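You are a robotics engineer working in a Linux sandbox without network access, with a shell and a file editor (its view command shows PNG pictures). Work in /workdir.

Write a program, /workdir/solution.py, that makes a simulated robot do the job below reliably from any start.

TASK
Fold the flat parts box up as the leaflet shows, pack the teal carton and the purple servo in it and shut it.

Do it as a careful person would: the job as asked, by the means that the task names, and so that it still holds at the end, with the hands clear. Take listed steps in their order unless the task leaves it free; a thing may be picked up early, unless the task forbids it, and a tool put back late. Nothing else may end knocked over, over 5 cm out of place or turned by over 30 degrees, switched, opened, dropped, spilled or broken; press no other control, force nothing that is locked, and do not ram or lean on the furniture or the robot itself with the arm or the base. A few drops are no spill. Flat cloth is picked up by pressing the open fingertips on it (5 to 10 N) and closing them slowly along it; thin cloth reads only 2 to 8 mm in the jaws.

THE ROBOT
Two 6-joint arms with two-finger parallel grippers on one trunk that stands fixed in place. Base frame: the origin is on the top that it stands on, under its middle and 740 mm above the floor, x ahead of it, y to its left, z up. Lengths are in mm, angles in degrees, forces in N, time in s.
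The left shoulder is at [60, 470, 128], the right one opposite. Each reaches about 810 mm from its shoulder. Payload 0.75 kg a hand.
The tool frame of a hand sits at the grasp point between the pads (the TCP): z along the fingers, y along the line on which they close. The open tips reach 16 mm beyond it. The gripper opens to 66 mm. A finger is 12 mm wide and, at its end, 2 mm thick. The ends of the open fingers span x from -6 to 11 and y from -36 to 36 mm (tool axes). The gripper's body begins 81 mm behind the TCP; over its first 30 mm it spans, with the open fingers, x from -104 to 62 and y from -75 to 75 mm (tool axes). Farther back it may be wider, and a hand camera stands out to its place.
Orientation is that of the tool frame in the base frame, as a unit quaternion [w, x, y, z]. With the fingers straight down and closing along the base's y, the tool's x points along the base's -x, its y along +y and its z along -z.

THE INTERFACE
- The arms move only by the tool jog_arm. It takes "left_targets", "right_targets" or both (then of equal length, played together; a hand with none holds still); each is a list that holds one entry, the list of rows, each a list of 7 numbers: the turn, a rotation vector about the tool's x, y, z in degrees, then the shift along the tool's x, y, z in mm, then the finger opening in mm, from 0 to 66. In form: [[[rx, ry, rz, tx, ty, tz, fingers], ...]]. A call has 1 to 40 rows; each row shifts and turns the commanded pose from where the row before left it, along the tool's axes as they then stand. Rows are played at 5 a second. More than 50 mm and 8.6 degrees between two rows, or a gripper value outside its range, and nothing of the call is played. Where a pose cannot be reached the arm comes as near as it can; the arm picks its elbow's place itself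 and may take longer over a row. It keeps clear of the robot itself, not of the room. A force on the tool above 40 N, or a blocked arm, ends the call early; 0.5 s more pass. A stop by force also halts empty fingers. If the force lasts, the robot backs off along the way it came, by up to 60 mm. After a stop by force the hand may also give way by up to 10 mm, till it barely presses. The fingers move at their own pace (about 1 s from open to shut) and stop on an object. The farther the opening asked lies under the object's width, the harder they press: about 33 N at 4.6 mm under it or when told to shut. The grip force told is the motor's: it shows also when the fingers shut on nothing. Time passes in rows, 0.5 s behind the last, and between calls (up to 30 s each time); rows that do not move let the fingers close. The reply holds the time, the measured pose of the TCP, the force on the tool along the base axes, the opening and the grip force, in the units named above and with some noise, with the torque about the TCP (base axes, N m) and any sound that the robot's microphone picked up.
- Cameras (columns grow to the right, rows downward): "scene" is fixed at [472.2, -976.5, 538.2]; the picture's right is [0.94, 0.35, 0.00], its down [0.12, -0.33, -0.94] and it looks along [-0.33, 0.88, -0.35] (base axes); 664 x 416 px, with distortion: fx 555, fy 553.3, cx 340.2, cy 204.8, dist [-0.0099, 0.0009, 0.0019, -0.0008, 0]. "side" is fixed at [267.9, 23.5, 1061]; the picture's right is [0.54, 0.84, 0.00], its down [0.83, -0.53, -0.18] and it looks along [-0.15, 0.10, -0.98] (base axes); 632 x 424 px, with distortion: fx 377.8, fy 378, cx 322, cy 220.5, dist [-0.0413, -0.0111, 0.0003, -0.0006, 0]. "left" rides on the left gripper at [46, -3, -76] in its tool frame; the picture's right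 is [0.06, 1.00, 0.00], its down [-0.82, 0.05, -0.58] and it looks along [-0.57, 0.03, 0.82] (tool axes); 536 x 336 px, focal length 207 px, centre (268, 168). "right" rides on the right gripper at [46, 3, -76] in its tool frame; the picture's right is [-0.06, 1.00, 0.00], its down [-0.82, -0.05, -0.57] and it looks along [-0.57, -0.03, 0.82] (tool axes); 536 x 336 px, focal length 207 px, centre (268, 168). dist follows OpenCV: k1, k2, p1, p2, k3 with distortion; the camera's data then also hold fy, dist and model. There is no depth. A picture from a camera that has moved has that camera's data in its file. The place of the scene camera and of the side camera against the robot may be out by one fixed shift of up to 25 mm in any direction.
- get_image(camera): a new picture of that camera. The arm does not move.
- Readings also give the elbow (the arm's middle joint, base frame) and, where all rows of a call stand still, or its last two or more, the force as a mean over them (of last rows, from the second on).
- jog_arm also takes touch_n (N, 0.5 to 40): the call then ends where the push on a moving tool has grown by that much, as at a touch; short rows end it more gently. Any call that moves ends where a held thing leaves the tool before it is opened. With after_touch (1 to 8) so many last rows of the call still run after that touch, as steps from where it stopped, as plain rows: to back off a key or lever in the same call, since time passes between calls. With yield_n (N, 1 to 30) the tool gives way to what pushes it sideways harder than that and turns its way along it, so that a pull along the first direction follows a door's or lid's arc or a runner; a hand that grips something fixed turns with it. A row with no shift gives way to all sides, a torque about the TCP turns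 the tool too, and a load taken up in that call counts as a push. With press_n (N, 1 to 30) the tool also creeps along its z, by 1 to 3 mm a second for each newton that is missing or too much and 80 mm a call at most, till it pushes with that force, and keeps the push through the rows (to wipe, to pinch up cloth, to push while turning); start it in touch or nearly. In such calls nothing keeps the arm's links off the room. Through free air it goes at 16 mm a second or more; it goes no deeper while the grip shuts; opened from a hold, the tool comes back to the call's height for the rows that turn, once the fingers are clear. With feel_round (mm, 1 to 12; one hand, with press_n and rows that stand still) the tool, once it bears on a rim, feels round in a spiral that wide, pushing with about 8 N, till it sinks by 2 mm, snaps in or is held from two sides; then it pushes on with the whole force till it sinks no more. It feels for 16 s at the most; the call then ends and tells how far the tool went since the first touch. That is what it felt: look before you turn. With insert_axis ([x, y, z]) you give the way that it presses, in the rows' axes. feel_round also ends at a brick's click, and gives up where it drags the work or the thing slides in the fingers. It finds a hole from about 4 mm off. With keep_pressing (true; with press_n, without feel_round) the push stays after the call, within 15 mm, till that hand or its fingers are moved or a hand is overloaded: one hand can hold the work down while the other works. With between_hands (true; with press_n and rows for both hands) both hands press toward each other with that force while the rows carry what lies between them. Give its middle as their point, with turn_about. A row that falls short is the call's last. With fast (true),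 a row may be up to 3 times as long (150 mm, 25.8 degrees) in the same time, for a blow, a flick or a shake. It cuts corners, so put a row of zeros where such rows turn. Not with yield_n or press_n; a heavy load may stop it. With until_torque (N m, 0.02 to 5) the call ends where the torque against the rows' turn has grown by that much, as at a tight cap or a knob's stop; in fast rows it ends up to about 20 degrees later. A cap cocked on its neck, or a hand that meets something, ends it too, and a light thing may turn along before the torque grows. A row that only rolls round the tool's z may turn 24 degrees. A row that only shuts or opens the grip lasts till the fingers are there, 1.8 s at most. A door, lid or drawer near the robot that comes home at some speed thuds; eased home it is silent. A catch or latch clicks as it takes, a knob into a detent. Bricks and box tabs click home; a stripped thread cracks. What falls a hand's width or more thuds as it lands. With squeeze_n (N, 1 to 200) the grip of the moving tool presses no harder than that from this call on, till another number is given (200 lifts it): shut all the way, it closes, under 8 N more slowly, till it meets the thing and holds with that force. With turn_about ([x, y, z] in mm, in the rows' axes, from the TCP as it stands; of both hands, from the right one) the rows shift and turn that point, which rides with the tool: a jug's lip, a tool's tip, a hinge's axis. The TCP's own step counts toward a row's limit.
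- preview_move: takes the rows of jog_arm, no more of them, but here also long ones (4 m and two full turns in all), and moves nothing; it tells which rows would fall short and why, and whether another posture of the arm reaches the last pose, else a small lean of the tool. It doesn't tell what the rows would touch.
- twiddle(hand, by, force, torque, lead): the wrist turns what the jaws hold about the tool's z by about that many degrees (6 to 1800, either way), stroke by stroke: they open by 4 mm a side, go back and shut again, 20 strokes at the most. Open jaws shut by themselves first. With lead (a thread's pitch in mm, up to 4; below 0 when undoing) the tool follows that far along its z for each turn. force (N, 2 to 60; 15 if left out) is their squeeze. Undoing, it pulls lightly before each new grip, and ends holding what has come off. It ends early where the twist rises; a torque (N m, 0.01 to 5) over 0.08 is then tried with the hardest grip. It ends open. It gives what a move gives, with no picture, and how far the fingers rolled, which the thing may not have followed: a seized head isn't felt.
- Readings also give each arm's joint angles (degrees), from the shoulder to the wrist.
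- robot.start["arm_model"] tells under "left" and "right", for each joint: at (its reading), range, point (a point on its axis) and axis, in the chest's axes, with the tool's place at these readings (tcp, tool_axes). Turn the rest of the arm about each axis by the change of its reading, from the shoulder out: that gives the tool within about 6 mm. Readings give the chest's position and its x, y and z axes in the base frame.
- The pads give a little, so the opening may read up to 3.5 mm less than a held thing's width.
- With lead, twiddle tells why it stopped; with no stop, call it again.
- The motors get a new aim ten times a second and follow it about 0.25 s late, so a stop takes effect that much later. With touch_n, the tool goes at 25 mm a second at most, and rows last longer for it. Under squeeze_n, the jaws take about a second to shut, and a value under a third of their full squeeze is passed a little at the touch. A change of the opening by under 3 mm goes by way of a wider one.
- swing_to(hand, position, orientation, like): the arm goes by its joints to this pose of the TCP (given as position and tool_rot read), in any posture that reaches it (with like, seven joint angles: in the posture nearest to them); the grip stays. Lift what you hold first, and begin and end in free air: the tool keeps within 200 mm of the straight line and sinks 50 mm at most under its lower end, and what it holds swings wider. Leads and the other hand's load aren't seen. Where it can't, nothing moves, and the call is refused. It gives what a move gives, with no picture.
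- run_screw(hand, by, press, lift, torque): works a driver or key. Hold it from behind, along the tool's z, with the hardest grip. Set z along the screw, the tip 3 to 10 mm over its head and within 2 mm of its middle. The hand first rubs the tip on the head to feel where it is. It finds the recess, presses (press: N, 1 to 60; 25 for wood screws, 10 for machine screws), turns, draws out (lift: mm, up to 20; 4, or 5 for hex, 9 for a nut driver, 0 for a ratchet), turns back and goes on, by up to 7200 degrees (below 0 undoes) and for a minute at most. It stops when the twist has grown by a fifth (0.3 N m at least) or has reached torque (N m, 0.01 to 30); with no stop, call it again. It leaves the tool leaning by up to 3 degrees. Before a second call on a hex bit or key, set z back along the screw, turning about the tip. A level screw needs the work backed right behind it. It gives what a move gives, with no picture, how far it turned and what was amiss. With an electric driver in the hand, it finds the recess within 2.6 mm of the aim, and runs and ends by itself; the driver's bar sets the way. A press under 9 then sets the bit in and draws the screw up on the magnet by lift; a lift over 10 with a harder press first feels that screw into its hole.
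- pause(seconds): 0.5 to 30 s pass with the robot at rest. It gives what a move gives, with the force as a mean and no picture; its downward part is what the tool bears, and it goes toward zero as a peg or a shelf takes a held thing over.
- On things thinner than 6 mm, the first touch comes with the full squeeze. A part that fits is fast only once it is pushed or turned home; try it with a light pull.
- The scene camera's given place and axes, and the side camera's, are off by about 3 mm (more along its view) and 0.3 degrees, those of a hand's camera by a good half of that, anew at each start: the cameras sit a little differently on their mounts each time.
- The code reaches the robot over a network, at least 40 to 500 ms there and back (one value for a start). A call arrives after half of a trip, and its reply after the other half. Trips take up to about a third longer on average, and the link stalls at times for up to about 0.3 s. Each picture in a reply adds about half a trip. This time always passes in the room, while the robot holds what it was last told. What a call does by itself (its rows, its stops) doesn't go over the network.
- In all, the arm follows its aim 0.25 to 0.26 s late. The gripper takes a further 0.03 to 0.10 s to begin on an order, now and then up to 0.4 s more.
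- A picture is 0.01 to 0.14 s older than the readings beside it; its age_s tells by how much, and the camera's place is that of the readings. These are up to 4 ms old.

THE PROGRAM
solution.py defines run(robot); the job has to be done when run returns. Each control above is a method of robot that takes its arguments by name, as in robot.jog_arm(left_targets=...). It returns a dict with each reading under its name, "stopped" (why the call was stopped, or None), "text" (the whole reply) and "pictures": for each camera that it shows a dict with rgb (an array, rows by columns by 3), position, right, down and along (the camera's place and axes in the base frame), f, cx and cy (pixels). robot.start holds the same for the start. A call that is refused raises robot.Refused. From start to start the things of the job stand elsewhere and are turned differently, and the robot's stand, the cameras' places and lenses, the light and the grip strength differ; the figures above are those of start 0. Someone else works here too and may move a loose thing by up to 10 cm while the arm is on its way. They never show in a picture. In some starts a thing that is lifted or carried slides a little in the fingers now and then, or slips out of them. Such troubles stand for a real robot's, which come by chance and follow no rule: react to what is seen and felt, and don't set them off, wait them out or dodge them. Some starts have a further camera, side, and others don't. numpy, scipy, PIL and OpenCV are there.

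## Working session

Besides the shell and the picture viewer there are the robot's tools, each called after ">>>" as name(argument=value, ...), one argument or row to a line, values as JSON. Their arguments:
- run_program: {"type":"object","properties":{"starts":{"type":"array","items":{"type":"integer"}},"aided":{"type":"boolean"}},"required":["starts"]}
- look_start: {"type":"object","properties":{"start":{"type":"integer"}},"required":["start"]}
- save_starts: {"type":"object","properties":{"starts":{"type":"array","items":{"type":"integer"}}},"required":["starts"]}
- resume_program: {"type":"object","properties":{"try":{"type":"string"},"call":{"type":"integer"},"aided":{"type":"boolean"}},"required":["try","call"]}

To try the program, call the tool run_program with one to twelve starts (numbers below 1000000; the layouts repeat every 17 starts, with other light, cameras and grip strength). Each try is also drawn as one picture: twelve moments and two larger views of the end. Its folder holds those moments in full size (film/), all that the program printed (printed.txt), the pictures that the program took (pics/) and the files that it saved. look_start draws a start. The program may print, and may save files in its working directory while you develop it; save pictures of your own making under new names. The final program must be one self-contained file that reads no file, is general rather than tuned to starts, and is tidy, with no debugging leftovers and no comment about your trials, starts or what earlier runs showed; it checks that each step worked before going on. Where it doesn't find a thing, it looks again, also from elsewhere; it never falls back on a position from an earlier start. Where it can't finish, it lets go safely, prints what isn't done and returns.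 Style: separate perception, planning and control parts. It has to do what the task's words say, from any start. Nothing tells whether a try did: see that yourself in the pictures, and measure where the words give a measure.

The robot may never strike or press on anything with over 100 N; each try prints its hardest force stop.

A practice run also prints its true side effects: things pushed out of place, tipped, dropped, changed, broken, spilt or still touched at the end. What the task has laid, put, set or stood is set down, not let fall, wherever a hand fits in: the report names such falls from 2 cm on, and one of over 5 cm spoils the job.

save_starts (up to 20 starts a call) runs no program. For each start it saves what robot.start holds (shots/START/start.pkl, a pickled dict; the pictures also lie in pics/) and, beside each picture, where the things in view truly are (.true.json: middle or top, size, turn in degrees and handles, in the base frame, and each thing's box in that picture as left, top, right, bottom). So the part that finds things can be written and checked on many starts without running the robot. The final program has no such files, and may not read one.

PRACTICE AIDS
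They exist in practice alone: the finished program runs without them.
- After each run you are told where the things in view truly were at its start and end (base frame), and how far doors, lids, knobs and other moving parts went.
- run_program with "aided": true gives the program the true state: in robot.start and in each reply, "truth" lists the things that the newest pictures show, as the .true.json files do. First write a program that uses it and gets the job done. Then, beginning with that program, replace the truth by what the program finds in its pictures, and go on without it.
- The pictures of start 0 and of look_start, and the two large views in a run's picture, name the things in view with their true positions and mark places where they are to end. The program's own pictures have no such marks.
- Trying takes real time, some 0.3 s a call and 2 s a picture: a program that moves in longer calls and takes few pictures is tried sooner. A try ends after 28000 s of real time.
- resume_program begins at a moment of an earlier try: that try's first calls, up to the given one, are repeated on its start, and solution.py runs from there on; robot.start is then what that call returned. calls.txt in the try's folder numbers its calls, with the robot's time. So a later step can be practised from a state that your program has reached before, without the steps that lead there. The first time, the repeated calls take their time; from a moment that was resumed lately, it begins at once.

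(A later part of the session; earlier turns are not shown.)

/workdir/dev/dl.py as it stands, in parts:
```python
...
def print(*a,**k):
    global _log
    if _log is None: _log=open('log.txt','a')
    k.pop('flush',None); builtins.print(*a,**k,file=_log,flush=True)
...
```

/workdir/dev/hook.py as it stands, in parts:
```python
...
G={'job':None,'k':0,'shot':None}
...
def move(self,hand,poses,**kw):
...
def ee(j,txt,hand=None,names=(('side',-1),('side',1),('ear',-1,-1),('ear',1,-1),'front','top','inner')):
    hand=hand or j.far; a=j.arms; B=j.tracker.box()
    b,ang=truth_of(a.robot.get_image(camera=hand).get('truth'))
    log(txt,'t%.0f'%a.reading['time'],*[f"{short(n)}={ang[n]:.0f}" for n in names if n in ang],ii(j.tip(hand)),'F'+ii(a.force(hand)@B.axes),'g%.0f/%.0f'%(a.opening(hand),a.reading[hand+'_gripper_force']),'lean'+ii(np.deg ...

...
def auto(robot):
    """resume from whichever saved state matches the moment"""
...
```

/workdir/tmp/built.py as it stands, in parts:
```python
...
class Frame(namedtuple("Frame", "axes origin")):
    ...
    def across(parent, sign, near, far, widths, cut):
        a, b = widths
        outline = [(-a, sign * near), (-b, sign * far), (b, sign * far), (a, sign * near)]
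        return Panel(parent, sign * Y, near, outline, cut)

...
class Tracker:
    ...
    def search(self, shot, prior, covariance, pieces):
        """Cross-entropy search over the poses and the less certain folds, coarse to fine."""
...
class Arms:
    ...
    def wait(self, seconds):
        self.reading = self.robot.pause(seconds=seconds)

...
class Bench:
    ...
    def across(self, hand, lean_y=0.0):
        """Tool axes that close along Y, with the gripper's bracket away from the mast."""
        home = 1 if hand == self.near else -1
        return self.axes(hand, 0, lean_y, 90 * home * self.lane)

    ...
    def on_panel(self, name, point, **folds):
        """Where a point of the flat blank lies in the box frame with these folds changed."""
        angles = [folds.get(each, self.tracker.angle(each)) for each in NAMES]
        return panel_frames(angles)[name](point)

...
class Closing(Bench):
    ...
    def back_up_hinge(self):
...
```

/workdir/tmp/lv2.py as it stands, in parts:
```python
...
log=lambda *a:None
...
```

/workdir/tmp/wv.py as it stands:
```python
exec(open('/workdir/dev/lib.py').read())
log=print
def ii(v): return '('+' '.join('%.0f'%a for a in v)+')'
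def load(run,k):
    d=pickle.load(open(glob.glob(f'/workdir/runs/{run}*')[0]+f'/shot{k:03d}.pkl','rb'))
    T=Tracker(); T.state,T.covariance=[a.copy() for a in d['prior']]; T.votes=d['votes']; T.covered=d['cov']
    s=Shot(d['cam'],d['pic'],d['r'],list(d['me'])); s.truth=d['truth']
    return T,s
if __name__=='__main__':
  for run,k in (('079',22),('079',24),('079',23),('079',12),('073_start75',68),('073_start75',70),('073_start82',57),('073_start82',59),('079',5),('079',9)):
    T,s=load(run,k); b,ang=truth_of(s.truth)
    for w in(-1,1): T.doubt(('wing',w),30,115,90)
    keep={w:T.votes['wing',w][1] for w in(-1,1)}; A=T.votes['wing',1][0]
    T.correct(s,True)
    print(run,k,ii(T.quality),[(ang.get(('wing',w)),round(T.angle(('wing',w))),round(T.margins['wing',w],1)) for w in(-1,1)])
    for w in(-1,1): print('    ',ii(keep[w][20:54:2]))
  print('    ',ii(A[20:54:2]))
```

```bash
cd /workdir && cat dev/hook.py | head -120; cat dev/O dev/C dev/K; cat tmp/full.py
```

```text
exec(open('/workdir/dev/lib.py').read())
import builtins,copy
_lf=open('log.txt','a')
def log(*a): builtins.print(*a,file=_lf,flush=True)
def ii(v): return '('+' '.join('%.0f'%a for a in v)+')'
class Counter:
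    def __init__(s,r,n=0): s.r=r; s.n=n; s.last=None; s.Refused=r.Refused; s.start=r.start
    def __getattr__(s,k):
        f=getattr(s.r,k)
        def g(**kw):
            s.n+=1; s.last=f(**kw)
            if s.last.get('stopped'): log(f'   !{s.n}',s.last['stopped'][:60])
            for l in s.last['text'].split('\n'):
                if any(w in l.lower() for w in('sound','click','heard','thud')): log('   SOUND',l[:100])
            return s.last
        return g
G={'job':None,'k':0,'shot':None}
_move=Arms.move
def move(self,hand,poses,**kw):
    ok=_move(self,hand,poses,**kw); r=self.reading; j=G['job']
    fr=sys._getframe(1)
    while fr.f_code.co_name in("press","follow","travel","settle","carry"): fr=fr.f_back
    who=fr.f_code.co_name+str(fr.f_lineno)
    extra=[l[:110] for l in r['text'].split('\n') if not l.startswith(('time','left_','right_','chest','left joints','right joints','stopped in','stops so far'))]
    quiet=G.get('quiet') or fr.f_code.co_name in('travel','settle','lift','hold')+G.get('mute',())
    if not quiet or not ok or extra:
        B=j.tracker.box(); lag=(tool_frame(r,hand).origin-self.aim[hand].origin)@B.axes
        log(f"#{self.robot.n} {who} {'N' if hand==j.near else 'F'} {ii(j.tip(hand))} lag{ii(lag)} F{ii(self.force(hand)@B.axes)} g{self.opening(hand):.0f}", '' if ok else 'q'+ii(np.array(r[hand+'_joint angles'])[[0,1,3,4,5,6]]),(r['stopped'] or '')[:70],*extra)
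    if not ok:
        G['fails']=G.get('fails',0)+1
        if G['fails']>G.get('maxfails',1): raise RuntimeError('dev: too many failed moves')
    return ok
Arms.move=move
_shot=Arms.shot
def shot(self,hand):
    s=_shot(self,hand); G['k']+=1; r=self.robot.last; s.truth=r.get('truth'); s.k=G['k']
    pickle.dump(dict(cam=hand,pic=r['pictures'][hand],truth=s.truth,r={k:v for k,v in self.reading.items() if k not in('pictures','text')},prior=(self.tracker.state.copy(),self.tracker.covariance.copy()),votes=copy.deepcopy(self.tracker.votes),cov=list(self.tracker.covered),me=list(self.mount_errors[hand])),open(f"shot{G['k']:03d}.pkl",'wb'))
    return s
Arms.shot=shot
_correct=Tracker.correct
def correct(self,s,*a,**k):
    before=self.state.copy(); opened=list(self.votes); ok=_correct(self,s,*a,**k); b,ang=truth_of(s.truth); st=self.state
    cv2.imwrite(f"ov{s.k:03d}.jpg",overlay(self,s))
    if G.get('cheat',0)>1 and b and norm(st[:2]-b['centre'][:2])>8: log('  CHEATPOS',ii(st[[0,1,5]])); self.state[:2]=b['centre'][:2]; self.state[self.ERROR[s.hand][:3]]=before[self.ERROR[s.hand][:3]]
    old=G.setdefault('ang',{}); txt=[]
    for n in NAMES[1:]:
        e=self.angle(n); t=ang.get(n)
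        if t is None:
            if abs(e-old.get(n,0))>2.5: txt.append(f"{short(n)}~{e:.0f}"); old[n]=e
        elif abs(t-old.get(n,0))>2.5 or abs(t-e)>4 or n in opened:
            txt.append(f"{short(n)}={t:.0f}/{e:.0f}"+(f"[{self.margins.get(n,0):.0f}]" if n in opened else '')); old[n]=t
        if t is not None:
            G.setdefault('true',{})[n]=t
            if G.get('cheat') and n not in self.votes and abs(t-e)>G.get('tol',6): self.assume([18+NAMES.index(n)],t,2)
    if not(G.get('quiet') and ok and not txt): log(f"  L{s.k}{s.hand[0]} {'' if ok else 'LOST'} {self.quality[0]:.0f}/{self.quality[1]} {ii(st[[0,1,5]])}",('T'+ii([*b['centre'][:2],b['yaw']])+(f" tilt{b['tilt']}" if b['tilt'] else '')) if b else '',*txt)
    return ok
Tracker.correct=correct
def peek(j,*cams):
    for c in cams:
        r=j.arms.robot.get_image(camera=c); b,ang=truth_of(r.get('truth'))
        log('  peek',c,b and (ii([*b['centre'],b['yaw']]),b['tilt']),*[f"{short(n)}={t:.0f}" for n,t in ang.items() if abs(t)>1])
def begin(robot,resume=None):
    if resume:
        d=pickle.load(open(glob.glob('/workdir/runs/'+resume[0]+'*')[0]+f'/state_{resume[1]}.pkl','rb'))
        c=Counter(robot,d['n']); r=c.pause(seconds=.5); j=Job(c,r); j.__dict__.update(d['job']); j.sightings={a:Sighting(*b) for a,b in j.sightings.items()}; j.tracker.covered=d.get('cov',[])
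        j.tracker.state,j.tracker.covariance=d['T']; j.arms.asked=d['asked']; j.arms.mount_errors=d['me']; j.arms.pressing=d.get('pressing',{j.far:25})
        for h in HANDS:
            j.arms.aim[h]=Frame(*d['aim'][h]); off=j.arms.aim[h].relative(tool_frame(r,h))
            if norm(off.origin)>14 or norm(rotation_vector(off.axes))>4: log('reaim',h,ii(off.origin),ii(rotation_vector(off.axes))); j.arms.aim[h]=tool_frame(r,h)
    else:
        c=Counter(robot); j=Job(c,robot.start)
    G['job']=j; return j
def from_truth(j):
    b,_=truth_of(j.arms.robot.start['truth']); j.tracker.place_box(*b['centre'][:2],b['yaw'],4,2)
    j.lane=np.sign(b['centre'][1]); j.near,j.far=HANDS if j.lane>0 else HANDS[::-1]
    g=j.arms.goal(j.far); j.arms.move(j.far,[Pose(Frame(g.axes,vec(220,-j.lane*260,220)))],free=True)
def stages(j,*names):
    for n in names:
        a=j.arms; log(f"== {n} call {a.robot.n} t{a.reading['time']:.0f}")
        pickle.dump(dict(sig=(a.reading['time'],list(a.reading['left_position'])+list(a.reading['right_position'])),n=a.robot.n,job={k:({a:tuple(b) for a,b in v.items()} if k=='sightings' else v) for k,v in j.__dict__.items() if k not in('arms','tracker')},T=(j.tracker.state,j.tracker.covariance),cov=j.tracker.covered,asked=a.asked,me=a.mount_errors,pressing=a.pressing,aim={h:tuple(a.aim[h]) for h in HANDS}),open(f'state_{n}.pkl','wb'))
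        if n=='end': break
        try: getattr(j,n)()
        except Unfinished as e: log('UNFINISHED',e); break

_measure=Job.measure
def measure(self,hand,name,*a,**k):
    e=_measure(self,hand,name,*a,**k); t=G.get('true',{}).get(name)
    if G.get('cheat') and t is not None and abs(t-e)>6:
        log('  CHEAT',short(name),round(e),t); self.tracker.expect(name,t,2); e=t
    return e
Job.measure=measure

def true_angle(j,name,cam='scene'):
    r=j.arms.robot.get_image(camera=cam); return truth_of(r.get('truth'))[1].get(name)

def dev(self,hand): now(self,hand)
Job.dev=dev

_pick=Job.pick_up_edge
def pick(self,*a,**k):
    r=_pick(self,*a,**k); log(f'  picked {r:.0f}'); return r
Job.pick_up_edge=pick

def resync(j):
    A={}; B=None
    for c in('scene','left','right'):
        b,ang=truth_of(j.arms.robot.get_image(camera=c).get('truth')); A.update(ang); B=b or B
    j.tracker.place_box(*B['centre'][:2],B['yaw'],3,1)
    for n,t in A.items(): j.tracker.assume([18+NAMES.index(n)],t,2)
    G['ang']=dict(A); G['nowang']=dict(A)
    log('  resync',ii([*B['centre'],B['yaw']]),*[f"{short(n)}={t:.0f}" for n,t in A.items() if abs(t)>1])
def now(j,cam='scene'):
    b,ang=truth_of(j.arms.robot.get_image(camera=cam).get('truth')); old=G.setdefault('nowang',{})
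    log('  now',b and 'T'+ii([*b['centre'],b['yaw'],b['tilt']]),*[f"{short(n)}={t:.0f}" for n,t in ang.items() if abs(t-old.get(n,0))>1.5]); old.update(ang)
    return b,ang
def reaim(j):
    for h in HANDS: j.arms.aim[h]=tool_frame(j.arms.reading,h)
def ee(j,txt,hand=None,names=(('side',-1),('side',1),('ear',-1,-1),('ear',1,-1),'front','top','inner')):
    hand=hand or j.far; a=j.arms; B=j.tracker.box()
    b,ang=truth_of(a.robot.get_image(camera=hand).get('truth'))
#!/bin/bash
cd /workdir; for r in runs/$1*; do echo ${r#runs/} $(grep "==" $r/log.txt | awk '{printf "%s ", $5}'); grep "UNF\|SNAG" $r/log.txt; done
#!/bin/bash
# compact log: dev/C RUNGLOB [from-stage]
for r in /workdir/runs/$1*; do echo "# $(basename $r)"; sed -n "/== ${2:-}/,\$p" $r/log.txt | sed 's/  */ /g; s/ [es][-+][-+]*=[-0-9]*\(\/[-0-9]*\)\?\(\[[-0-9]*\]\)\?//g' | cut -c1-${W:-150} | head -${N:-200}; done
#!/bin/bash
# only the truth lines of a stage on
W=170 /workdir/dev/C $1 $2 | grep "^# \|>\| C\| !\|SNAG" | grep -v ">lid_st" | sed 's/ w[-+]=[-0-9/]*//g; s/ t[0-9]* / /; s/back=/b/; s/lid=/l/; s/flap=/f/; s/lean([-0-9]* /L/; s/>\(..\)[a-z_]*[0-9][0-9]/\1/' | head -${3:-100}
exec(open('/workdir/dev/hook.py').read())
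def run(robot):
    G['maxfails']=30; G['quiet']=1
    j=begin(robot)
    stages(j,*span()); peek(j,'scene')
```

```bash
cd /workdir && ls runs | tail -8; W=170 N=70 dev/C 097_start165 fold_sides
```

```text
096_start163
096_start164
097_start165
097_start166
097_start167
097_start168
097_start169
097_start171
# 097_start165
== fold_sides call 5 t12
 slid (-15 -40) rest (-2 -1) lead (-4 -6 -2) (3 10 7)
 holds left 7 (1 -2 12)
 holds left 7 (1 -1 13)
 slid (13 -3) rest (3 1) lead (-6 -5 -2) (4 4 1)
 squared (140 -178 177) T(139 -165 174)
 holds left 25 (0 2 26)
 picked 27
 L8r 23/57 (132 -185 173) T(130 -173 171)
 L9r 25/63 (130 -186 172) T(126 -175 169)
 swung (48 151) (0 -8 26)
 >fold_s1544 t95 front=0 top=0 inner=-0 (-39 -34 30) F(-1 8 26) g25/0 lean(-25 17) T(126 -175 2 169 0)
 L10r 23/64 (130 -186 172) T(126 -175 169)
 L11r 20/63 (129 -186 171) T(126 -175 169)
 L12r 36/80 (129 -186 171) T(126 -175 169)
 L13r 21/56 (133 -185 170) T(126 -175 169)
 holds left 7 (-2 2 12)
 L14r 62/162 (132 -184 169) T(126 -171 169)
 slid (33 -9) rest (3 -1) lead (-3 -3 -3) (3 2 2)
 squared (134 -183 171) T(126 -170 169)
 holds left 7 (-1 -2 12)
 slid (30 -8) rest (1 -1) lead (2 -3 -4) (-4 -4 19)
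 squared (140 -182 174) T(132 -168 171)
 holds left 7 (-0 -1 12)
 slid (20 -4) rest (8 0) lead (8 -2 -5) (-13 -13 20)
 squared (141 -182 175) T(132 -168 171)
 holds left 25 (1 4 25)
#126 hover1070 N (123 -34 46) lag(0 0 0) F(-1 1 5) g66 q(101 8 113 -7 64 20) right hand out of reach, approached as far as the arm can: row 4 (row 4: the arm would meet t
#128 pick_up_edge1463 N (125 -30 18) lag(0 0 0) F(0 -1 5) g66 q(100 11 115 -8 59 20) right hand out of reach, approached as far as the arm can: row 2 (row 2: the arm woul
#129 pick_up_edge1464 N (125 -30 18) lag(0 0 0) F(0 0 6) g66 q(100 11 115 -8 59 20) right hand out of reach, approached as far as the arm can: row 1 (row 1: the arm would
 picked 0
#136 pick_up_edge1464 N (123 -29 12) lag(0 0 0) F(-0 -2 6) g66 q(100 11 116 -8 58 20) right hand out of reach, approached as far as the arm can: row 1 (row 1: the arm wou
 picked 0
#141 pick_up_edge1463 N (124 -31 19) lag(0 0 0) F(1 -1 5) g66 q(100 11 115 -8 59 19) right hand out of reach, approached as far as the arm can: row 2 (row 2: the arm woul
#142 pick_up_edge1464 N (124 -31 19) lag(0 0 0) F(1 -1 4) g66 q(100 11 115 -8 59 19) right hand out of reach, approached as far as the arm can: row 1 (row 1: the arm woul
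 picked 0
#147 pick_up_edge1463 N (124 -31 23) lag(0 0 0) F(1 -1 5) g66 q(100 11 115 -8 60 20) right hand out of reach, approached as far as the arm can: row 2 (row 2: the arm woul
 SNAG the right hand was held up on its way
#152 pick_up_edge1463 N (124 -31 19) lag(0 0 0) F(0 -1 6) g66 q(100 10 116 -8 59 20) right hand out of reach, approached as far as the arm can: row 1 (row 1: the arm woul
#153 pick_up_edge1464 N (124 -31 18) lag(0 0 0) F(-0 -0 5) g66 q(100 11 116 -8 59 20) right hand out of reach, approached as far as the arm can: row 1 (row 1: the arm wou
 picked 0
#158 pick_up_edge1463 N (125 -31 27) lag(0 0 0) F(-1 1 5) g66 q(100 10 114 -9 61 20) right hand out of reach, approached as far as the arm can: row 2 (row 2: the arm woul
 SNAG the right hand was held up on its way
#163 pick_up_edge1463 N (124 -30 19) lag(0 0 0) F(0 -1 4) g66 q(100 10 116 -8 59 19) right hand out of reach, approached as far as the arm can: row 2 (row 2: the arm woul
#164 pick_up_edge1464 N (123 -30 19) lag(0 0 0) F(-0 -0 4) g66 q(100 11 116 -8 59 19) right hand out of reach, approached as far as the arm can: row 1 (row 1: the arm wou
 picked 0
#169 pick_up_edge1463 N (125 -32 24) lag(0 0 0) F(0 0 6) g66 q(100 10 115 -8 60 20) right hand out of reach, approached as far as the arm can: row 2 (row 2: the arm would
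 SNAG the right hand was held up on its way
#174 pick_up_edge1463 N (124 -31 19) lag(0 0 0) F(-0 -0 6) g66 q(100 11 116 -8 59 20) right hand out of reach, approached as far as the arm can: row 1 (row 1: the arm wou
#175 pick_up_edge1464 N (124 -31 18) lag(0 0 0) F(-0 -0 6) g66 q(100 11 116 -8 59 20) right hand out of reach, approached as far as the arm can: row 1 (row 1: the arm wou
 picked 0
#180 pick_up_edge1463 N (124 -31 23) lag(0 0 0) F(1 -0 5) g66 q(100 10 116 -9 59 20) right hand out of reach, approached as far as the arm can: row 2 (row 2: the arm woul
 SNAG the right hand was held up on its way
#185 pick_up_edge1463 N (124 -30 19) lag(0 0 0) F(0 0 6) g66 q(100 10 116 -8 59 20) right hand out of reach, approached as far as the arm can: row 2 (row 2: the arm would
#186 pick_up_edge1464 N (124 -30 19) lag(0 0 0) F(-0 -0 5) g66 q(100 10 116 -8 58 20) right hand out of reach, approached as far as the arm can: row 1 (row 1: the arm wou
 picked 0
#191 pick_up_edge1463 N (124 -31 19) lag(0 0 0) F(2 0 5) g66 q(100 10 116 -8 59 20) right hand out of reach, approached as far as the arm can: row 2 (row 2: the arm would
#192 pick_up_edge1464 N (124 -31 18) lag(0 0 0) F(-0 -0 6) g66 q(100 11 116 -8 58 20) right hand out of reach, approached as far as the arm can: row 1 (row 1: the arm wou
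 picked 0
#197 pick_up_edge1463 N (125 -31 20) lag(0 0 0) F(-0 -1 6) g66 q(100 10 116 -9 59 20) right hand out of reach, approached as far as the arm can: row 2 (row 2: the arm wou
#198 pick_up_edge1464 N (125 -31 20) lag(0 0 0) F(1 -0 5) g66 q(100 10 116 -9 59 20) right hand out of reach, approached as far as the arm can: row 1 (row 1: the arm woul
 picked 0
#203 pick_up_edge1463 N (125 -32 23) lag(0 0 0) F(0 -0 6) g66 q(100 10 116 -9 59 20) right hand out of reach, approached as far as the arm can: row 2 (row 2: the arm woul
 SNAG the right hand was held up on its way
UNFINISHED a side does not stand: the right hand was held up on its way
 peek scene ('(134 -174 2 172)', 0)
```

```bash
cd /workdir && W=190 N=90 dev/C 097_start171 bend_flap; grep "==" runs/097_start171/log.txt
```

```text
# 097_start171
== bend_flap call 490 t812
 L70l 106/229 (171 -30 183) T(173 -33 -178) inner=96/102 lid=37/42 w+=100/98
 >back_u2129 t825 back=39 lid=37 flap=-2 w-=102 w+=100 (2 146 40) F(4 6 3) g35/0 lean(-0 51) T(173 -33 2 -178 0)
 L71l 63/132 (171 -30 183) T(173 -33 -178) inner=96/103 lid=37/42
 >twist_2168 t836 back=40 lid=33 flap=-2 w-=102 w+=100 (1 159 198) F(-0 4 6) g66/0 lean(-7 -35) T(173 -32 2 -178 0)
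 >twist_2171 t839 back=40 lid=33 flap=-2 w-=102 w+=100 (3 135 195) F(-5 26 5) g0/26 lean(-7 -33) T(173 -32 2 -178 0)
 SNAG the flap is not in the fingers
 L72l 77/153 (172 -32 183) T(173 -32 -178) inner=96/103 back=40/45 lid=33/45
 choose [('(104 206)', '(38 41)')]
 C73l (172 -33 183) T(173 -32 -178) back=40/38 lid=33/41 w-=102/96 w+=100/93
 L74l 56/109 (171 -33 183) T(173 -32 -178) inner=96/103 lid=33/40 w-=102/98[3] w+=100/96[3]
 lid agreement 0.55
 >survey2076 t857 lid=33 flap=-2 w-=102 w+=100 (-2 -39 216) F(2 -9 -2) g66/0 lean(-1 -39) T(173 -32 2 -178 0)
 L75l 113/223 (171 -33 183) T(173 -32 -178) front=90/85 inner=96/103 lid=33/39 flap=-2/3[-0]
 L76l 111/240 (171 -34 183) T(173 -32 -178) front=90/83 inner=96/103 lid=33/38
 >back_u2129 t870 back=40 lid=33 flap=-2 w-=102 w+=100 (1 146 39) F(3 5 2) g35/0 lean(-0 51) T(173 -32 2 -178 0)
 L77l 58/121 (170 -33 183) T(173 -32 -178) front=90/83 inner=96/103 lid=33/38
 >twist_2168 t881 back=38 lid=34 flap=-2 w-=102 w+=100 (-1 166 200) F(1 -2 4) g66/0 lean(-7 -40) T(173 -32 2 -178 0)
 >twist_2171 t884 back=38 lid=34 flap=-2 w-=102 w+=100 (3 135 193) F(-4 22 4) g0/25 lean(-7 -38) T(173 -32 2 -178 0)
 SNAG the flap is not in the fingers
 L78l 81/160 (171 -36 182) T(173 -32 -178) front=90/83 top=83/87 inner=96/103 back=38/45 lid=34/45
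 choose [('(106 208)', '(38 41)')]
 C79l (171 -37 183) T(173 -32 -178) back=38/38 lid=34/41 w-=102/98 w+=100/94
 L80l 56/110 (171 -37 183) T(173 -32 -178) front=90/83 top=83/87 inner=96/102 lid=34/40 w-=102/99[3] w+=100/94[5]
 lid agreement 0.54
 >survey2076 t902 lid=34 flap=-2 w-=102 w+=100 (-1 -39 214) F(0 -4 -0) g66/0 lean(-1 -39) T(173 -32 2 -178 0)
 L81l 111/217 (171 -37 183) T(173 -32 -178) front=90/82 top=83/88 inner=96/102 lid=34/39 flap=-2/2[-0]
 L82l 112/240 (171 -37 183) T(173 -32 -178) front=90/82 top=83/89 inner=96/101 lid=34/39 flap=-2/2
 >back_u2129 t915 back=38 lid=34 flap=-2 w-=102 w+=100 (1 145 41) F(3 5 3) g36/0 lean(-0 51) T(173 -32 2 -178 0)
 L83l 57/110 (171 -36 183) T(173 -32 -178) front=90/82 top=83/89 inner=96/101 lid=34/39 flap=-2/2
 >twist_2168 t925 back=37 lid=33 flap=-2 w-=102 w+=100 (0 167 194) F(4 -20 -4) g66/0 lean(-6 -39) T(173 -32 2 -178 0)
 >twist_2171 t929 back=37 lid=33 flap=-2 w-=102 w+=100 (4 134 198) F(-5 24 4) g0/26 lean(-7 -38) T(173 -32 2 -178 0)
 SNAG the flap is not in the fingers
 L84l 78/154 (170 -38 182) T(173 -32 -178) front=90/82 top=83/90 inner=96/101 back=38/45 lid=33/45
 choose [('(103 202)', '(38 41)')]
 C85l (171 -38 183) T(173 -32 -178) back=38/38 lid=33/41 w-=102/108 w+=100/110
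 L86l 53/104 (170 -39 182) T(173 -32 -178) front=90/82 top=83/90 lid=33/40 w-=102/110[4] w+=100/94[0]
 lid agreement 0.55
 >survey2076 t947 lid=33 flap=-2 w-=102 w+=100 (-1 -40 215) F(1 -9 -2) g65/0 lean(-1 -39) T(173 -32 2 -178 0)
 L87l 110/218 (171 -38 182) T(173 -32 -178) front=90/81 top=83/91 lid=33/39 flap=-2/3[0]
 L88l 111/239 (170 -38 182) T(173 -32 -178) front=90/82 top=83/91 lid=33/38 flap=-2/2
 >back_u2129 t960 back=38 lid=33 flap=-2 w-=102 w+=100 (3 148 39) F(5 6 3) g36/0 lean(-0 51) T(173 -32 2 -178 0)
 L89l 57/110 (171 -37 182) T(173 -32 -178) front=90/82 top=83/91 lid=33/38 flap=-2/2
 >twist_2168 t970 back=37 lid=33 flap=-2 w-=102 w+=100 (2 170 195) F(3 -19 -5) g65/0 lean(-6 -39) T(173 -32 2 -178 0)
 >twist_2171 t974 back=37 lid=33 flap=-2 w-=102 w+=100 (0 135 197) F(-4 24 3) g0/24 lean(-6 -38) T(173 -32 2 -178 0)
 SNAG the flap is not in the fingers
UNFINISHED the lid's flap is not folded: the flap is not in the fingers
 peek scene ('(173 -32 2 -178)', 0) lid=33 flap=-2 back=37 w+=100 w-=102 inner=96 top=83 front=90
== survey call 0 t0
== clear_work_place call 4 t7
== fold_sides call 5 t12
== fold_back_ears call 206 t309
== fold_front_ears call 225 t346
== fold_front call 266 t417
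== advance call 294 t462
== tuck_inner_wall call 303 t480
== tip_tray call 345 t532
== raise_back_wall call 367 t581
== fold_wings call 388 t630
== pack call 449 t750
== bend_flap call 490 t812
```

```bash
cd /workdir && cat > tmp/tw.py <<'E'
import glob,re,sys
for r in sorted(sum([glob.glob(f'runs/{a}*') for a in sys.argv[1:]],[])):
    try: t=open(r+'/log.txt').read()
    except: continue
    if '== bend_flap' not in t: continue
    t=t.split('== bend_flap')[1].split('== lower_lid')[0]
    out=[]; cur={}
    for l in t.split('\n'):
        if '>back_u' in l or '>twist_' in l:
            for k in('back','lid','flap'):
                m=re.search(k+r'=(-?\d+)',l)
                if m: cur[k]=m.group(1)
            m=re.search(r'\((-?\d+) (-?\d+) (-?\d+)\) F',l); T=re.search(r'T\((-?\d+) (-?\d+)',l)
            out.append(('B' if 'back_u' in l else '')+f"{cur.get('back')}/{cur.get('lid')}/{cur.get('flap')}@{m.group(2)},{m.group(3)}"+(f" y{T.group(2)}" if T else ''))
        if 'SNAG' in l: out.append('SNAG'); break
    print(r[5:],' | '.join(out[:5]))
E
python3 tmp/tw.py 08 09; cat tmp/lv2.py
```

```text
080_start82 B39/40/2@143,52 y17 | 39/40/2@161,212 y17 | 34/48/43@145,196 y18 | 45/38/104@135,191 y28
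081_start82 B0/9/-18@148,35 y-22 | 0/10/-18@109,197 y-22 | 0/10/-18@102,183 y-22 | 0/10/-18@91,169 y-20
082_start87 B38/49/2@144,49 y-20 | 38/49/2@141,211 y-20 | 39/61/27@125,195 y-39 | 40/64/93@114,190 y-43
082_start88 B40/45/2@144,51 y-20 | 40/45/2@146,214 y-20 | 36/54/37@132,198 y-26 | 26/70/94@122,197 y-25
082_start90 B40/48/-4@144,49 y12 | 40/48/-4@144,213 y12 | 36/58/32@127,200 y25 | 37/61/96@116,192 y29
082_start91 B38/48/-3@144,50 y26 | 38/48/-3@144,212 y26 | 31/62/29@133,187 y27 | 22/75/90@123,185 y28
082_start92 B43/49/2@140,52 y-32 | 44/49/2@127,213 y-32 | 41/54/24@119,191 y-32 | 24/77/94@109,183 y-28
082_start94 B41/57/-0@137,48 y-31 | 41/57/-0@99,212 y-31 | 37/68/21@92,191 y-32 | 33/73/102@84,176 y-33 | SNAG
082_start95 B40/46/3@144,48 y-31 | 40/46/3@144,211 y-31 | 40/53/33@130,194 y-38 | 39/60/96@119,190 y-40
084_start100 B44/39/1@145,50 y-31 | 44/39/1@160,209 y-31 | 38/46/41@146,193 y-27 | 37/39/116@163,180 y-26
084_start102 B44/35/1@141,55 y28 | 46/35/1@162,216 y28 | 40/37/50@143,200 y21 | 41/17/134@155,190 y-1
084_start103 B38/38/4@148,47 y-40 | 39/38/4@169,216 y-40 | 33/48/47@154,191 y-37 | 35/38/124@167,172 y-35
084_start109 B37/34/-12@153,45 y-29 | 38/34/-12@182,208 y-29 | 19/35/-10@171,177 y41 | 19/34/-10@169,164 y41
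084_start111 B38/44/1@146,48 y-20 | 38/44/1@159,210 y-20 | 33/56/37@143,195 y-29 | 37/40/121@168,175 y-29
084_start86 B42/37/3@148,48 y-33 | 43/37/3@170,207 y-33 | 41/42/43@151,191 y-31 | 40/38/113@166,185 y-34
084_start94 B37/41/1@147,48 y-25 | 37/41/1@167,209 y-25 | 30/54/43@150,196 y-28 | 31/46/80@155,184 y-29
085_start102 B39/44/-16@147,48 y25 | 39/44/-16@161,209 y25 | 32/54/39@132,197 y26 | 32/36/125@167,179 y15
085_start109 B46/41/0@145,51 y-17 | 48/40/0@158,213 y-16 | 42/47/37@130,193 y-13 | 22/51/114@164,172 y4
085_start110 B41/52/2@142,47 y-19 | 41/52/2@120,213 y-19 | 43/59/24@112,196 y-37 | 9/68/113@166,174 y-8
085_start113 B42/40/1@146,49 y-32 | 44/40/1@154,208 y-32 | 36/56/38@130,188 y-32 | 7/67/112@165,163 y-4
085_start116 B41/44/-10@146,46 y25 | 38/48/-13@145,207 y24 | 30/62/31@136,185 y22 | 15/61/111@169,161 y11
085_start94 B37/48/-12@144,49 y-27 | 37/48/-12@149,212 y-27 | 22/68/34@131,195 y-28 | 36/35/126@164,171 y-28
086_start109 B39/37/0@149,47 y-8 | 39/37/0@172,205 y-8 | 22/61/41@135,196 y3 | 36/17/135@167,172 y16 | B38/26/76@153,44 y-15
086_start112 B52/55/-1@136,53 y-27 | 52/55/-1@107,219 y-27 | 46/55/24@102,195 y-22 | 17/57/112@163,176 y3
086_start113 B43/43/-5@141,53 y-29 | 44/44/-5@140,217 y-29 | 39/52/31@128,194 y-27 | 19/57/107@161,180 y-6
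086_start114 B42/50/-11@141,49 y-16 | 42/50/-11@131,214 y-16 | 23/71/33@121,196 y-23 | 39/18/137@167,175 y-3
086_start117 B36/47/-6@147,49 y-29 | 37/47/-6@162,212 y-29 | 28/59/39@132,194 y-23 | 33/38/122@168,180 y-21
086_start118 B33/58/-2@145,46 y-23 | 34/58/-2@134,210 y-23 | 30/62/33@128,192 y-21 | 30/44/120@168,173 y-18
086_start119 B46/51/2@136,56 y28 | 48/51/2@106,219 y28 | 45/51/31@103,204 y27 | 32/33/131@160,182 y-9
086_start120 B46/38/-2@146,53 y-24 | 46/35/-2@165,209 y-22 | 33/50/46@130,198 y-7 | 33/35/127@163,178 y-3
087_start121 B40/46/2@145,49 y-17 | 40/46/2@144,212 y-17 | 39/57/29@133,198 y-32 | 18/63/108@167,183 y-16
087_start123 B38/48/-0@148,42 y-20 | 38/48/-0@144,207 y-20 | 43/52/26@134,194 y-36 | 35/44/113@169,172 y-28
087_start124 B42/43/-10@140,56 y17 | 42/43/-10@150,220 y17 | 47/48/25@123,200 y34 | 28/52/103@156,189 y16
087_start125 B45/52/2@142,47 y28 | 45/52/2@104,213 y28 | 46/53/24@103,205 y30 | 29/39/122@166,174 y3
087_start126 B41/45/-0@147,46 y-22 | 42/45/-0@151,212 y-22 | 40/49/38@134,198 y-22 | 30/44/116@169,185 y-11
087_start128 B42/49/2@142,49 y-17 | 42/49/2@126,217 y-17 | 41/55/30@118,202 y-26 | 45/27/126@167,181 y-20
087_start130 B40/40/-4@150,44 y-13 | 41/40/-4@160,203 y-13 | 42/44/41@136,198 y-16 | 40/28/125@170,178 y-4
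091_start127 B40/48/-2@146,46 y-23 | 40/48/-2@138,211 y-23 | 43/52/26@129,194 y-38 | 14/65/107@166,177 y-13
091_start129 B40/41/-8@150,44 y-35 | 41/41/-8@160,206 y-35 | 33/54/42@133,198 y-30 | 29/38/124@167,177 y-15
091_start131 B40/44/-1@147,47 y-26 | 40/44/-1@149,212 y-26 | 42/52/29@133,194 y-39 | 30/45/114@167,180 y-22
091_start133 B43/41/-9@148,47 y14 | 44/41/-9@154,209 y14 | 40/47/33@134,200 y13 | 29/46/112@164,178 y3
091_start134 B40/49/2@147,44 y-28 | 41/49/2@144,210 y-28 | 39/50/36@137,196 y-26 | 39/34/119@170,181 y-21
091_start135 B36/39/-12@151,44 y-11 | 34/40/-12@177,207 y-11 | 20/50/-12@138,196 y-3 | SNAG
091_start136 B50/50/1@131,58 y17 | 51/50/1@99,223 y17 | 50/48/26@94,208 y15 | 29/44/114@155,196 y-4 | B34/48/65@146,47 y27
094_start137 B47/42/3@146,45 y-29 | 48/42/3@145,205 y-29 | 46/45/30@132,192 y-28 | 38/34/122@168,180 y-13
094_start138 B45/44/-10@142,52 y-18 | 45/43/-10@149,214 y-18 | 36/56/34@131,196 y-26 | 27/48/113@165,187 y-14
094_start139 B42/42/-2@146,49 y-23 | 44/42/-2@158,211 y-23 | 41/49/32@130,196 y-23 | 18/54/113@165,186 y1
094_start140 B38/45/1@148,45 y-17 | 38/45/1@157,203 y-17 | 38/58/23@132,189 y-33 | 44/32/114@169,192 y-39
094_start141 B32/57/-10@148,42 y28 | 33/57/-10@137,205 y28 | 28/64/31@128,189 y26 | 13/60/111@170,175 y11
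094_start142 B43/46/-4@144,46 y23 | 44/46/-4@129,212 y23 | 42/53/28@123,195 y23 | 25/50/111@165,179 y3
094_start143 B33/40/2@155,39 y-10 | 33/40/2@181,195 y-10 | 37/53/36@138,190 y-12 | 16/63/111@173,169 y-8
094_start144 B40/44/2@148,45 y-14 | 40/44/2@147,207 y-14 | 38/55/30@134,191 y-22 | 11/67/104@168,177 y-1
095_start145 B40/53/-4@143,38 y-23 | 40/53/-4@129,209 y-23 | 38/58/30@123,196 y-27 | 43/32/124@172,176 y-31
095_start146 B43/42/-6@143,43 y-25 | 44/42/-6@153,208 y-25 | 38/50/30@132,195 y-21 | 25/48/113@167,182 y-10
095_start148 B42/40/-6@138,48 y-11 | 42/40/-6@154,212 y-11 | 34/58/26@128,200 y-16 | 31/43/116@161,184 y-9
095_start149 B40/49/None@143,39 y-25 | 41/49/-8@135,210 y-24 | 38/54/28@125,193 y-23 | 39/36/116@168,181 y-27
095_start150 B38/42/-8@146,40 y12 | 38/42/-8@164,204 y12 | 38/54/30@133,194 y17 | 41/38/109@168,189 y21
095_start151 B45/44/3@145,42 y-29 | 44/34/2@168,204 y-21 | 36/45/47@132,193 y-9 | 41/28/119@164,181 y-21
095_start152 B36/45/0@146,37 y-19 | 36/45/0@165,204 y-19 | 34/56/33@134,191 y-22 | 41/36/114@167,182 y-32
097_start166 B41/46/-0@142,44 y-9 | 42/46/-0@151,209 y-8 | 39/50/33@131,197 y-7 | 41/36/112@166,187 y-12
097_start167 B43/43/-10@140,47 y18 | 44/37/-10@161,202 y15 | 38/46/40@129,202 y12 | 34/37/115@161,184 y9
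097_start168 B49/44/2@138,48 y-30 | 45/33/1@161,208 y-18 | 38/42/48@127,202 y-11 | 38/5/142@158,192 y2 | SNAG
097_start169 B37/56/-2@142,42 y-19 | 37/56/-2@126,212 y-19 | 34/60/27@119,194 y-18 | 30/41/115@165,187 y-18
097_start171 B39/37/-2@146,40 y-33 | 40/33/-2@159,198 y-32 | 40/33/-2@135,195 y-32 | SNAG
__name__='x'; exec(open('/workdir/tmp/wv.py').read())
import re,subprocess,os
from multiprocessing import Pool
log=lambda *a:None
def job(d):
    txt=open(d+'/log.txt').read()
    if '== bend_flap' not in txt: return None
    r=os.path.basename(d)
    a=txt.split('== pack')[0]; ks=[int(k) for k in re.findall(r'^ *[CL](\d+)[lr]',a,re.M)][-2:]
    b=txt.split('== bend_flap')[1]; m=re.search(r'^ *L(\d+)[lr]',b,re.M); k=int(m.group(1)); ks+=[k,k+1]
    out=[]
    for k in ks:
        try: T,s=load(r,k)
        except Exception as e: out.append(None); continue
        _,ang=truth_of(s.truth)
        if 'back' not in ang or 'lid' not in ang: out.append(None); continue
        b0,l0=T.angle('back'),T.angle('lid')
        T.expect('flap',T.angle('flap'),4)
        T.choose(s,[{'back':(b,3),'lid':(sl-b,4)} for b in (33,41,49) for sl in (72,81,90,99)])
        out.append((b0-ang['back'],b0+l0-ang['back']-ang['lid'],T.angle('back')-ang['back'],T.angle('back')+T.angle('lid')-ang['back']-ang['lid']))
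    return r,out
ds=sorted(glob.glob('/workdir/runs/09[1457]_start*'))
import sys
res=[job(d) for d in ds[int(sys.argv[1])::int(sys.argv[2])]]
for x in res:
    if x: print(x[0].replace('_start',' '),'prior',x[1][3] and ii(x[1][3][:2]),'|',' '.join(ii(o[2:]) if o else '-' for o in x[1]))
```

```bash
cd /workdir && sed -n 120,200p dev/hook.py; sed -n 1,70p src/b_model.py
```

```text
    b,ang=truth_of(a.robot.get_image(camera=hand).get('truth'))
    log(txt,'t%.0f'%a.reading['time'],*[f"{short(n)}={ang[n]:.0f}" for n in names if n in ang],ii(j.tip(hand)),'F'+ii(a.force(hand)@B.axes),'g%.0f/%.0f'%(a.opening(hand),a.reading[hand+'_gripper_force']),'lean'+ii(np.degrees(np.arcsin(-(B.axes.T@a.tool(hand).axes[:,2])[:2]))),b and 'T'+ii([*b['centre'],b['yaw'],b['tilt']]))

def true_item(shot,item):
    return [ii([*t['centre'],t['yaw'],t['tilt']]) for t in (shot.truth or []) if t['name']==item.name]
def dev(self,hand):
    fr=sys._getframe(1); n=fr.f_code.co_name
    names=('back','lid','flap',('wing',-1),('wing',1)) if n in vars(Closing) else (('side',-1),('side',1),('ear',-1,-1),('ear',1,-1),'front','top','inner') if n!='fold_ear' else (('side',fr.f_locals['s']),fr.f_locals['name'])
    ee(self,'  >'+n[:6]+str(fr.f_lineno),hand,names if n not in('raise_front_wall','close_double_wall','tip_inner_wall','seat_tabs') or G.get('allnames') else names[4:])
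Job.dev=dev
ALL=['survey','clear_work_place','fold_sides','fold_back_ears','fold_front_ears','fold_front','advance','tuck_inner_wall','tip_tray','raise_back_wall','fold_wings','pack','bend_flap','lower_lid','tuck_flap','shut_lid']
def span(a='survey',b='shut_lid'): return ALL[ALL.index(a):ALL.index(b)+1]+['end']
def true_box():
    b,_=truth_of(G['job'].arms.robot.last.get('truth')); return b and 'T'+ii([*b['centre'][:2],b['yaw']])
def auto(robot):
    """resume from whichever saved state matches the moment"""
    best=None
    for f in glob.glob('/workdir/runs/*/state_*.pkl'):
        if int(f.split('/')[3][:3])<66: continue
        d=pickle.load(open(f,'rb'))
        if 'sig' in d: e=abs(d['sig'][0]-robot.start['time'])/20+norm(np.subtract(d['sig'][1],robot.start['left_position']+robot.start['right_position']))
        else: e=10+sum(norm(d['aim'][h][1]-robot.start[h+'_position']) for h in HANDS)
        if best is None or e<best[0]: best=(e,f)
    log('auto',best); p=best[1].split('/'); st=p[4][6:-4]
    return begin(robot,(p[3],st)),st

_choose=Tracker.choose
def choose(self,s,guesses,**kw):
    names=list(guesses[0])+list(self.votes); _choose(self,s,guesses,**kw); b,ang=truth_of(s.truth); cv2.imwrite(f"ov{s.k:03d}.jpg",overlay(self,s))
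    log(f"  C{s.k}{s.hand[0]}",ii(self.state[[0,1,5]]),('T'+ii([*b['centre'][:2],b['yaw']])) if b else '',*[f"{short(n)}={ang.get(n,-99):.0f}/{self.angle(n):.0f}" for n in names])
Tracker.choose=choose
# ======================================================================================
# Box model
#
# Box frame: origin on the table under the middle of the floor, X to the right side,
# Y towards the lid, Z up. Outlines are those of the flat blank.
# ======================================================================================

BOARD = 3.0
SIDE_X, WALL_Y, EAR_Y = 91.5, 81.5, 78.2
SIDE_EDGE, INNER_EDGE = 150.0, 202.0
LID_Y, FLAP_Y, FLAP_EDGE, WING_X = 139.5, 292.3, 341.0, 86.0

# The outline starts and ends on the hinge; `cut` lists which of its edges are free.
Panel = namedtuple("Panel", "parent outward hinge outline cut")


def build_panels():
    def across(parent, sign, near, far, widths, cut):
        a, b = widths
        outline = [(-a, sign * near), (-b, sign * far), (b, sign * far), (a, sign * near)]
        return Panel(parent, sign * Y, near, outline, cut)

    panels = {"floor": across(None, 1, -WALL_Y, WALL_Y, (SIDE_X, SIDE_X), ())}
    for s in (-1, 1):
        side = [(SIDE_X, -EAR_Y), (SIDE_EDGE, -EAR_Y), (SIDE_EDGE, EAR_Y), (SIDE_X, EAR_Y)]
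        panels["side", s] = Panel("floor", s * X, SIDE_X, [(s * x, y) for x, y in side], (1,))
        for t in (-1, 1):
            ear = [(93.5, EAR_Y), (93.5, 137), (138, 137), (148.5, 117), (148.5, EAR_Y)]
            outline = [(s * x, t * y) for x, y in ear]
            panels["ear", s, t] = Panel(("side", s), t * Y, EAR_Y, outline, range(4))
    panels["front"] = across("floor", -1, WALL_Y, 140, (SIDE_X, SIDE_X), (0, 2))
    panels["top"] = across("front", -1, 140, 146.6, (88, 88), ())
    panels["inner"] = across("top", -1, 146.6, INNER_EDGE, (88, 86), range(3))
    panels["back"] = across("floor", 1, WALL_Y, LID_Y, (SIDE_X, SIDE_X), (0, 2))
    panels["lid"] = across("back", 1, LID_Y, FLAP_Y, (WING_X, WING_X), ())
    panels["flap"] = across("lid", 1, FLAP_Y, FLAP_EDGE, (82, 71), range(3))
    for s in (-1, 1):
        wing = [(WING_X, 144), (104, 152), (123, 174), (136, 200), (136, 266), (WING_X, 284)]
        panels["wing", s] = Panel("lid", s * X, WING_X, [(s * x, y) for x, y in wing], range(5))
    return panels


PANELS = build_panels()
NAMES = list(PANELS)


def panel_frames(angles):
    """Where each panel lies in the box frame, for a list of fold angles in NAMES order."""
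    frames = {}
    for (name, panel), angle in zip(PANELS.items(), angles):
        pivot = panel.outward * panel.hinge + Z * BOARD / 2
        axes = turn(angle * vec(panel.outward[1], -panel.outward[0], 0))
        fold = Frame(axes, pivot - axes @ pivot)
        frames[name] = frames[panel.parent].carry(fold) if panel.parent else fold
    return frames


def family(name):
    """The indices of a panel and of all that hang on it."""
    members = [NAMES.index(name)]
    for child, panel in PANELS.items():
        if panel.parent == name:
            members += family(child)
    return members


def build_edges(spacing=12.0):
    """Short pieces of all creases and cut edges: middle, span, outward, panel, is-crease."""
    pieces = []
    for index, panel in enumerate(PANELS.values()):
```

```bash
cd /workdir && cat > solution.py <<'E'
exec(open('/workdir/dev/hook.py').read())
def run(robot):
    G['maxfails']=30; G['quiet']=1
    j,st=auto(robot); self=j
    hand, arms = j.near, j.arms
    j.back_up_hinge()
    N=('back','lid','flap',('wing',-1),('wing',1),('ear',1,1))
    def on_lid(back,lid,gap=0):
        tip=j.on_panel("lid",(0,LID_Y+70,0),back=back,lid=lid)+(0,gap,0)
        return j.at(tip,j.across(hand,48),35,-Y)
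    for b,l in ((46,48),(50,55),(54,62)):
        arms.move(hand,[on_lid(38,40,20),on_lid(b,l),STILL,STILL,STILL],step=8)
        ee(j,'push',hand,N)
        arms.move(hand,[on_lid(38,40,25),STILL],step=8)
        ee(j,'free',hand,N)
        arms.wait(10)
        ee(j,'later',hand,N)
E
```

```text
(no output)
```

>>> resume_program(
  try="097_start171",
  call=490,
  aided=true,
)

```text
start 171: the program ran to its end; ended at 880 s after 26 calls; force stops 3, the hardest at 48 N; side effects: none; picture: runs/098_start171/film.png
truly, at the start (base frame, mm): flat parts box middle [151.0, -194.0, 2.0], turned 153.0 degrees; teal carton middle [103.0, 222.0, 8.0], turned -6.0 degrees; flat parts box inside top [150.0, -195.0, 3.0], turned 153.0 degrees; purple servo middle [7.0, 257.0, 10.0], turned 93.0 degrees; box leaflet middle [451.0, -183.0, 133.0], turned -107.0 degrees; flat parts box inner wall middle [231.0, -38.0, 2.0], turned to -0.0 degrees (shut 90.0, open 0.0); flat parts box left front ear middle [307.0, -153.0, 2.0], turned to -0.0 degrees (shut 90.0, open 0.0); flat parts box left side middle [258.0, -249.0, 2.0], turned to 0.0 degrees (shut 90.0, open 0.0); flat parts box wall top middle [216.0, -66.0, 2.0], turned to -0.0 degrees (shut 90.0, open 0.0); flat parts box front wall middle [201.0, -95.0, 2.0], turned to -0.0 degrees (shut 90.0, open 0.0); red t-shirt middle [337.0, 297.0, 40.0]; flat parts box left back ear middle [209.0, -344.0, 2.0], turned to 0.0 degrees (shut 90.0, open 0.0); white basket middle [325.0, 315.0, 30.0], turned -90.0 degrees; flat parts box right front ear middle [93.0, -43.0, 2.0], turned to -0.0 degrees (shut 90.0, open 0.0); flat parts box back wall middle [100.0, -292.0, 2.0], turned to -0.0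 degrees (shut 90.0, open 0.0); flat parts box right side middle [43.0, -138.0, 2.0], turned to -0.0 degrees (shut 90.0, open 0.0)
truly, at the end (base frame, mm): flat parts box middle [173.0, -32.0, 2.0], turned -177.0 degrees; teal carton middle [140.0, -19.0, 11.0], turned -89.0 degrees; flat parts box inside top [173.0, -34.0, 3.0], turned -177.0 degrees; purple servo middle [203.0, -31.0, 13.0], turned -177.0 degrees; flat parts box lid middle [178.0, -159.0, 120.0], turned to 39.5 degrees (shut 90.0, open 0.0); flat parts box back wall middle [177.0, -134.0, 23.0], turned to 46.5 degrees (shut 90.0, open 0.0); flat parts box right lid wing middle [95.0, -141.0, 125.0], turned to 100.2 degrees (shut 90.0, open 0.0); flat parts box left lid wing middle [260.0, -134.0, 125.0], turned to 101.6 degrees (shut 90.0, open 0.0); flat parts box lid flap middle [179.0, -167.0, 221.0], turned to -2.4 degrees (shut 90.0, open 0.0); flat parts box right back ear middle [114.0, -112.0, 31.0], turned to 92.1 degrees (shut 90.0, open 0.0); flat parts box wall top middle [169.0, 46.0, 60.0], turned to 82.8 degrees (shut 90.0, open 0.0); flat parts box left back ear middle [238.0, -108.0, 30.0], turned to 90.5 degrees (shut 90.0, open 0.0); flat parts box front wall middle [169.0, 49.0, 31.0], turned to 89.6 degrees (shut 90.0, open 0.0); flat parts box inner wall middle [170.0, 42.0, 32.0], turned to 96.4 degrees (shut 90.0, open 0.0); flat parts box right front ear middle [107.0, 43.0, 31.0], turned to 89.6 degrees (shut 90.0, open 0.0); flat parts box left front ear middle [231.0, 49.0, 30.0], turned to 89.6 degrees (shut 90.0, open 0.0)
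truly, parts that move: flat parts box inner wall turns from 90 (shut) to 0 (open) degrees: -0 at the start, -0 to 108.9 on the way, 96.4 at the end; flat parts box left front ear turns from 90 (shut) to 0 (open) degrees: -0 at the start, -78.8 to 157 on the way, 89.6 at the end; flat parts box left side turns from 90 (shut) to 0 (open) degrees: 0 at the start, 0 to 161.6 on the way, 91.2 at the end; flat parts box wall top turns from 90 (shut) to 0 (open) degrees: -0 at the start, -0 to 97.6 on the way, 82.8 at the end; flat parts box front wall turns from 90 (shut) to 0 (open) degrees: -0 at the start, -0 to 90.5 on the way, 89.6 at the end; flat parts box left back ear turns from 90 (shut) to 0 (open) degrees: 0 at the start, -78.9 to 164.8 on the way, 90.5 at the end; flat parts box right front ear turns from 90 (shut) to 0 (open) degrees: -0 at the start, -70.4 to 153.9 on the way, 89.6 at the end; flat parts box back wall turns from 90 (shut) to 0 (open) degrees: -0 at the start, -2.9 to 88.5 on the way, 46.5 at the end
```

```bash
cd /workdir && cat runs/098_start171/log.txt | cut -c1-170
```

```text
auto (0.7241428428542824, '/workdir/runs/097_start171/state_bend_flap.pkl')
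reaim left (0 -0 9) (-4 1 1)
  L1l  100/211 (171 -30 183) T(173 -33 -178) s-=91/92 e--=90/90 e-+~93 s+=90/89 e+-=90/87 e++~94 front=90/88 top=83/80 inner=96/100 back=39/35 lid=37/41 w-=102/100 w+=100
  >back_u2129 t826 back=39 lid=37 flap=-2 w-=102 w+=100 (2 146 39) F(5 6 3) g35/0 lean(-0 51) T(173 -33 2 -178 0)
push t830 back=52 lid=40 flap=-2 w-=102 w+=100 e++=92 (2 129 99) F(4 6 0) g35/0 lean(-0 48) T(173 -33 2 -178 0)
free t833 back=46 lid=40 flap=-2 w-=102 w+=100 e++=92 (-1 177 93) F(-6 -8 -2) g35/0 lean(-0 48) T(173 -33 2 -178 0)
later t844 back=46 lid=40 flap=-2 w-=102 w+=100 e++=92 (1 177 92) F(-4 -5 -3) g35/0 lean(-0 48) T(173 -33 2 -178 0)
push t848 back=58 lid=44 flap=-2 w-=102 w+=100 e++=92 (2 114 99) F(3 7 1) g35/0 lean(-0 48) T(173 -33 2 -178 0)
free t851 back=46 lid=40 flap=-2 w-=102 w+=100 e++=92 (-2 176 92) F(-7 -7 -3) g35/0 lean(-0 48) T(173 -32 2 -178 0)
later t862 back=46 lid=40 flap=-2 w-=102 w+=100 e++=92 (-0 176 91) F(-4 -5 -2) g35/0 lean(-0 48) T(173 -32 2 -178 0)
push t866 back=66 lid=46 flap=-2 w-=102 w+=100 e++=92 (3 98 98) F(3 7 2) g35/0 lean(-0 48) T(173 -32 2 -178 0)
free t869 back=46 lid=40 flap=-2 w-=102 w+=100 e++=92 (-3 175 91) F(-6 -8 -2) g35/0 lean(-0 48) T(173 -32 2 -177 0)
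later t880 back=46 lid=40 flap=-2 w-=102 w+=100 e++=92 (-1 176 91) F(-3 -5 -3) g35/0 lean(-0 48) T(173 -32 2 -177 0)
```

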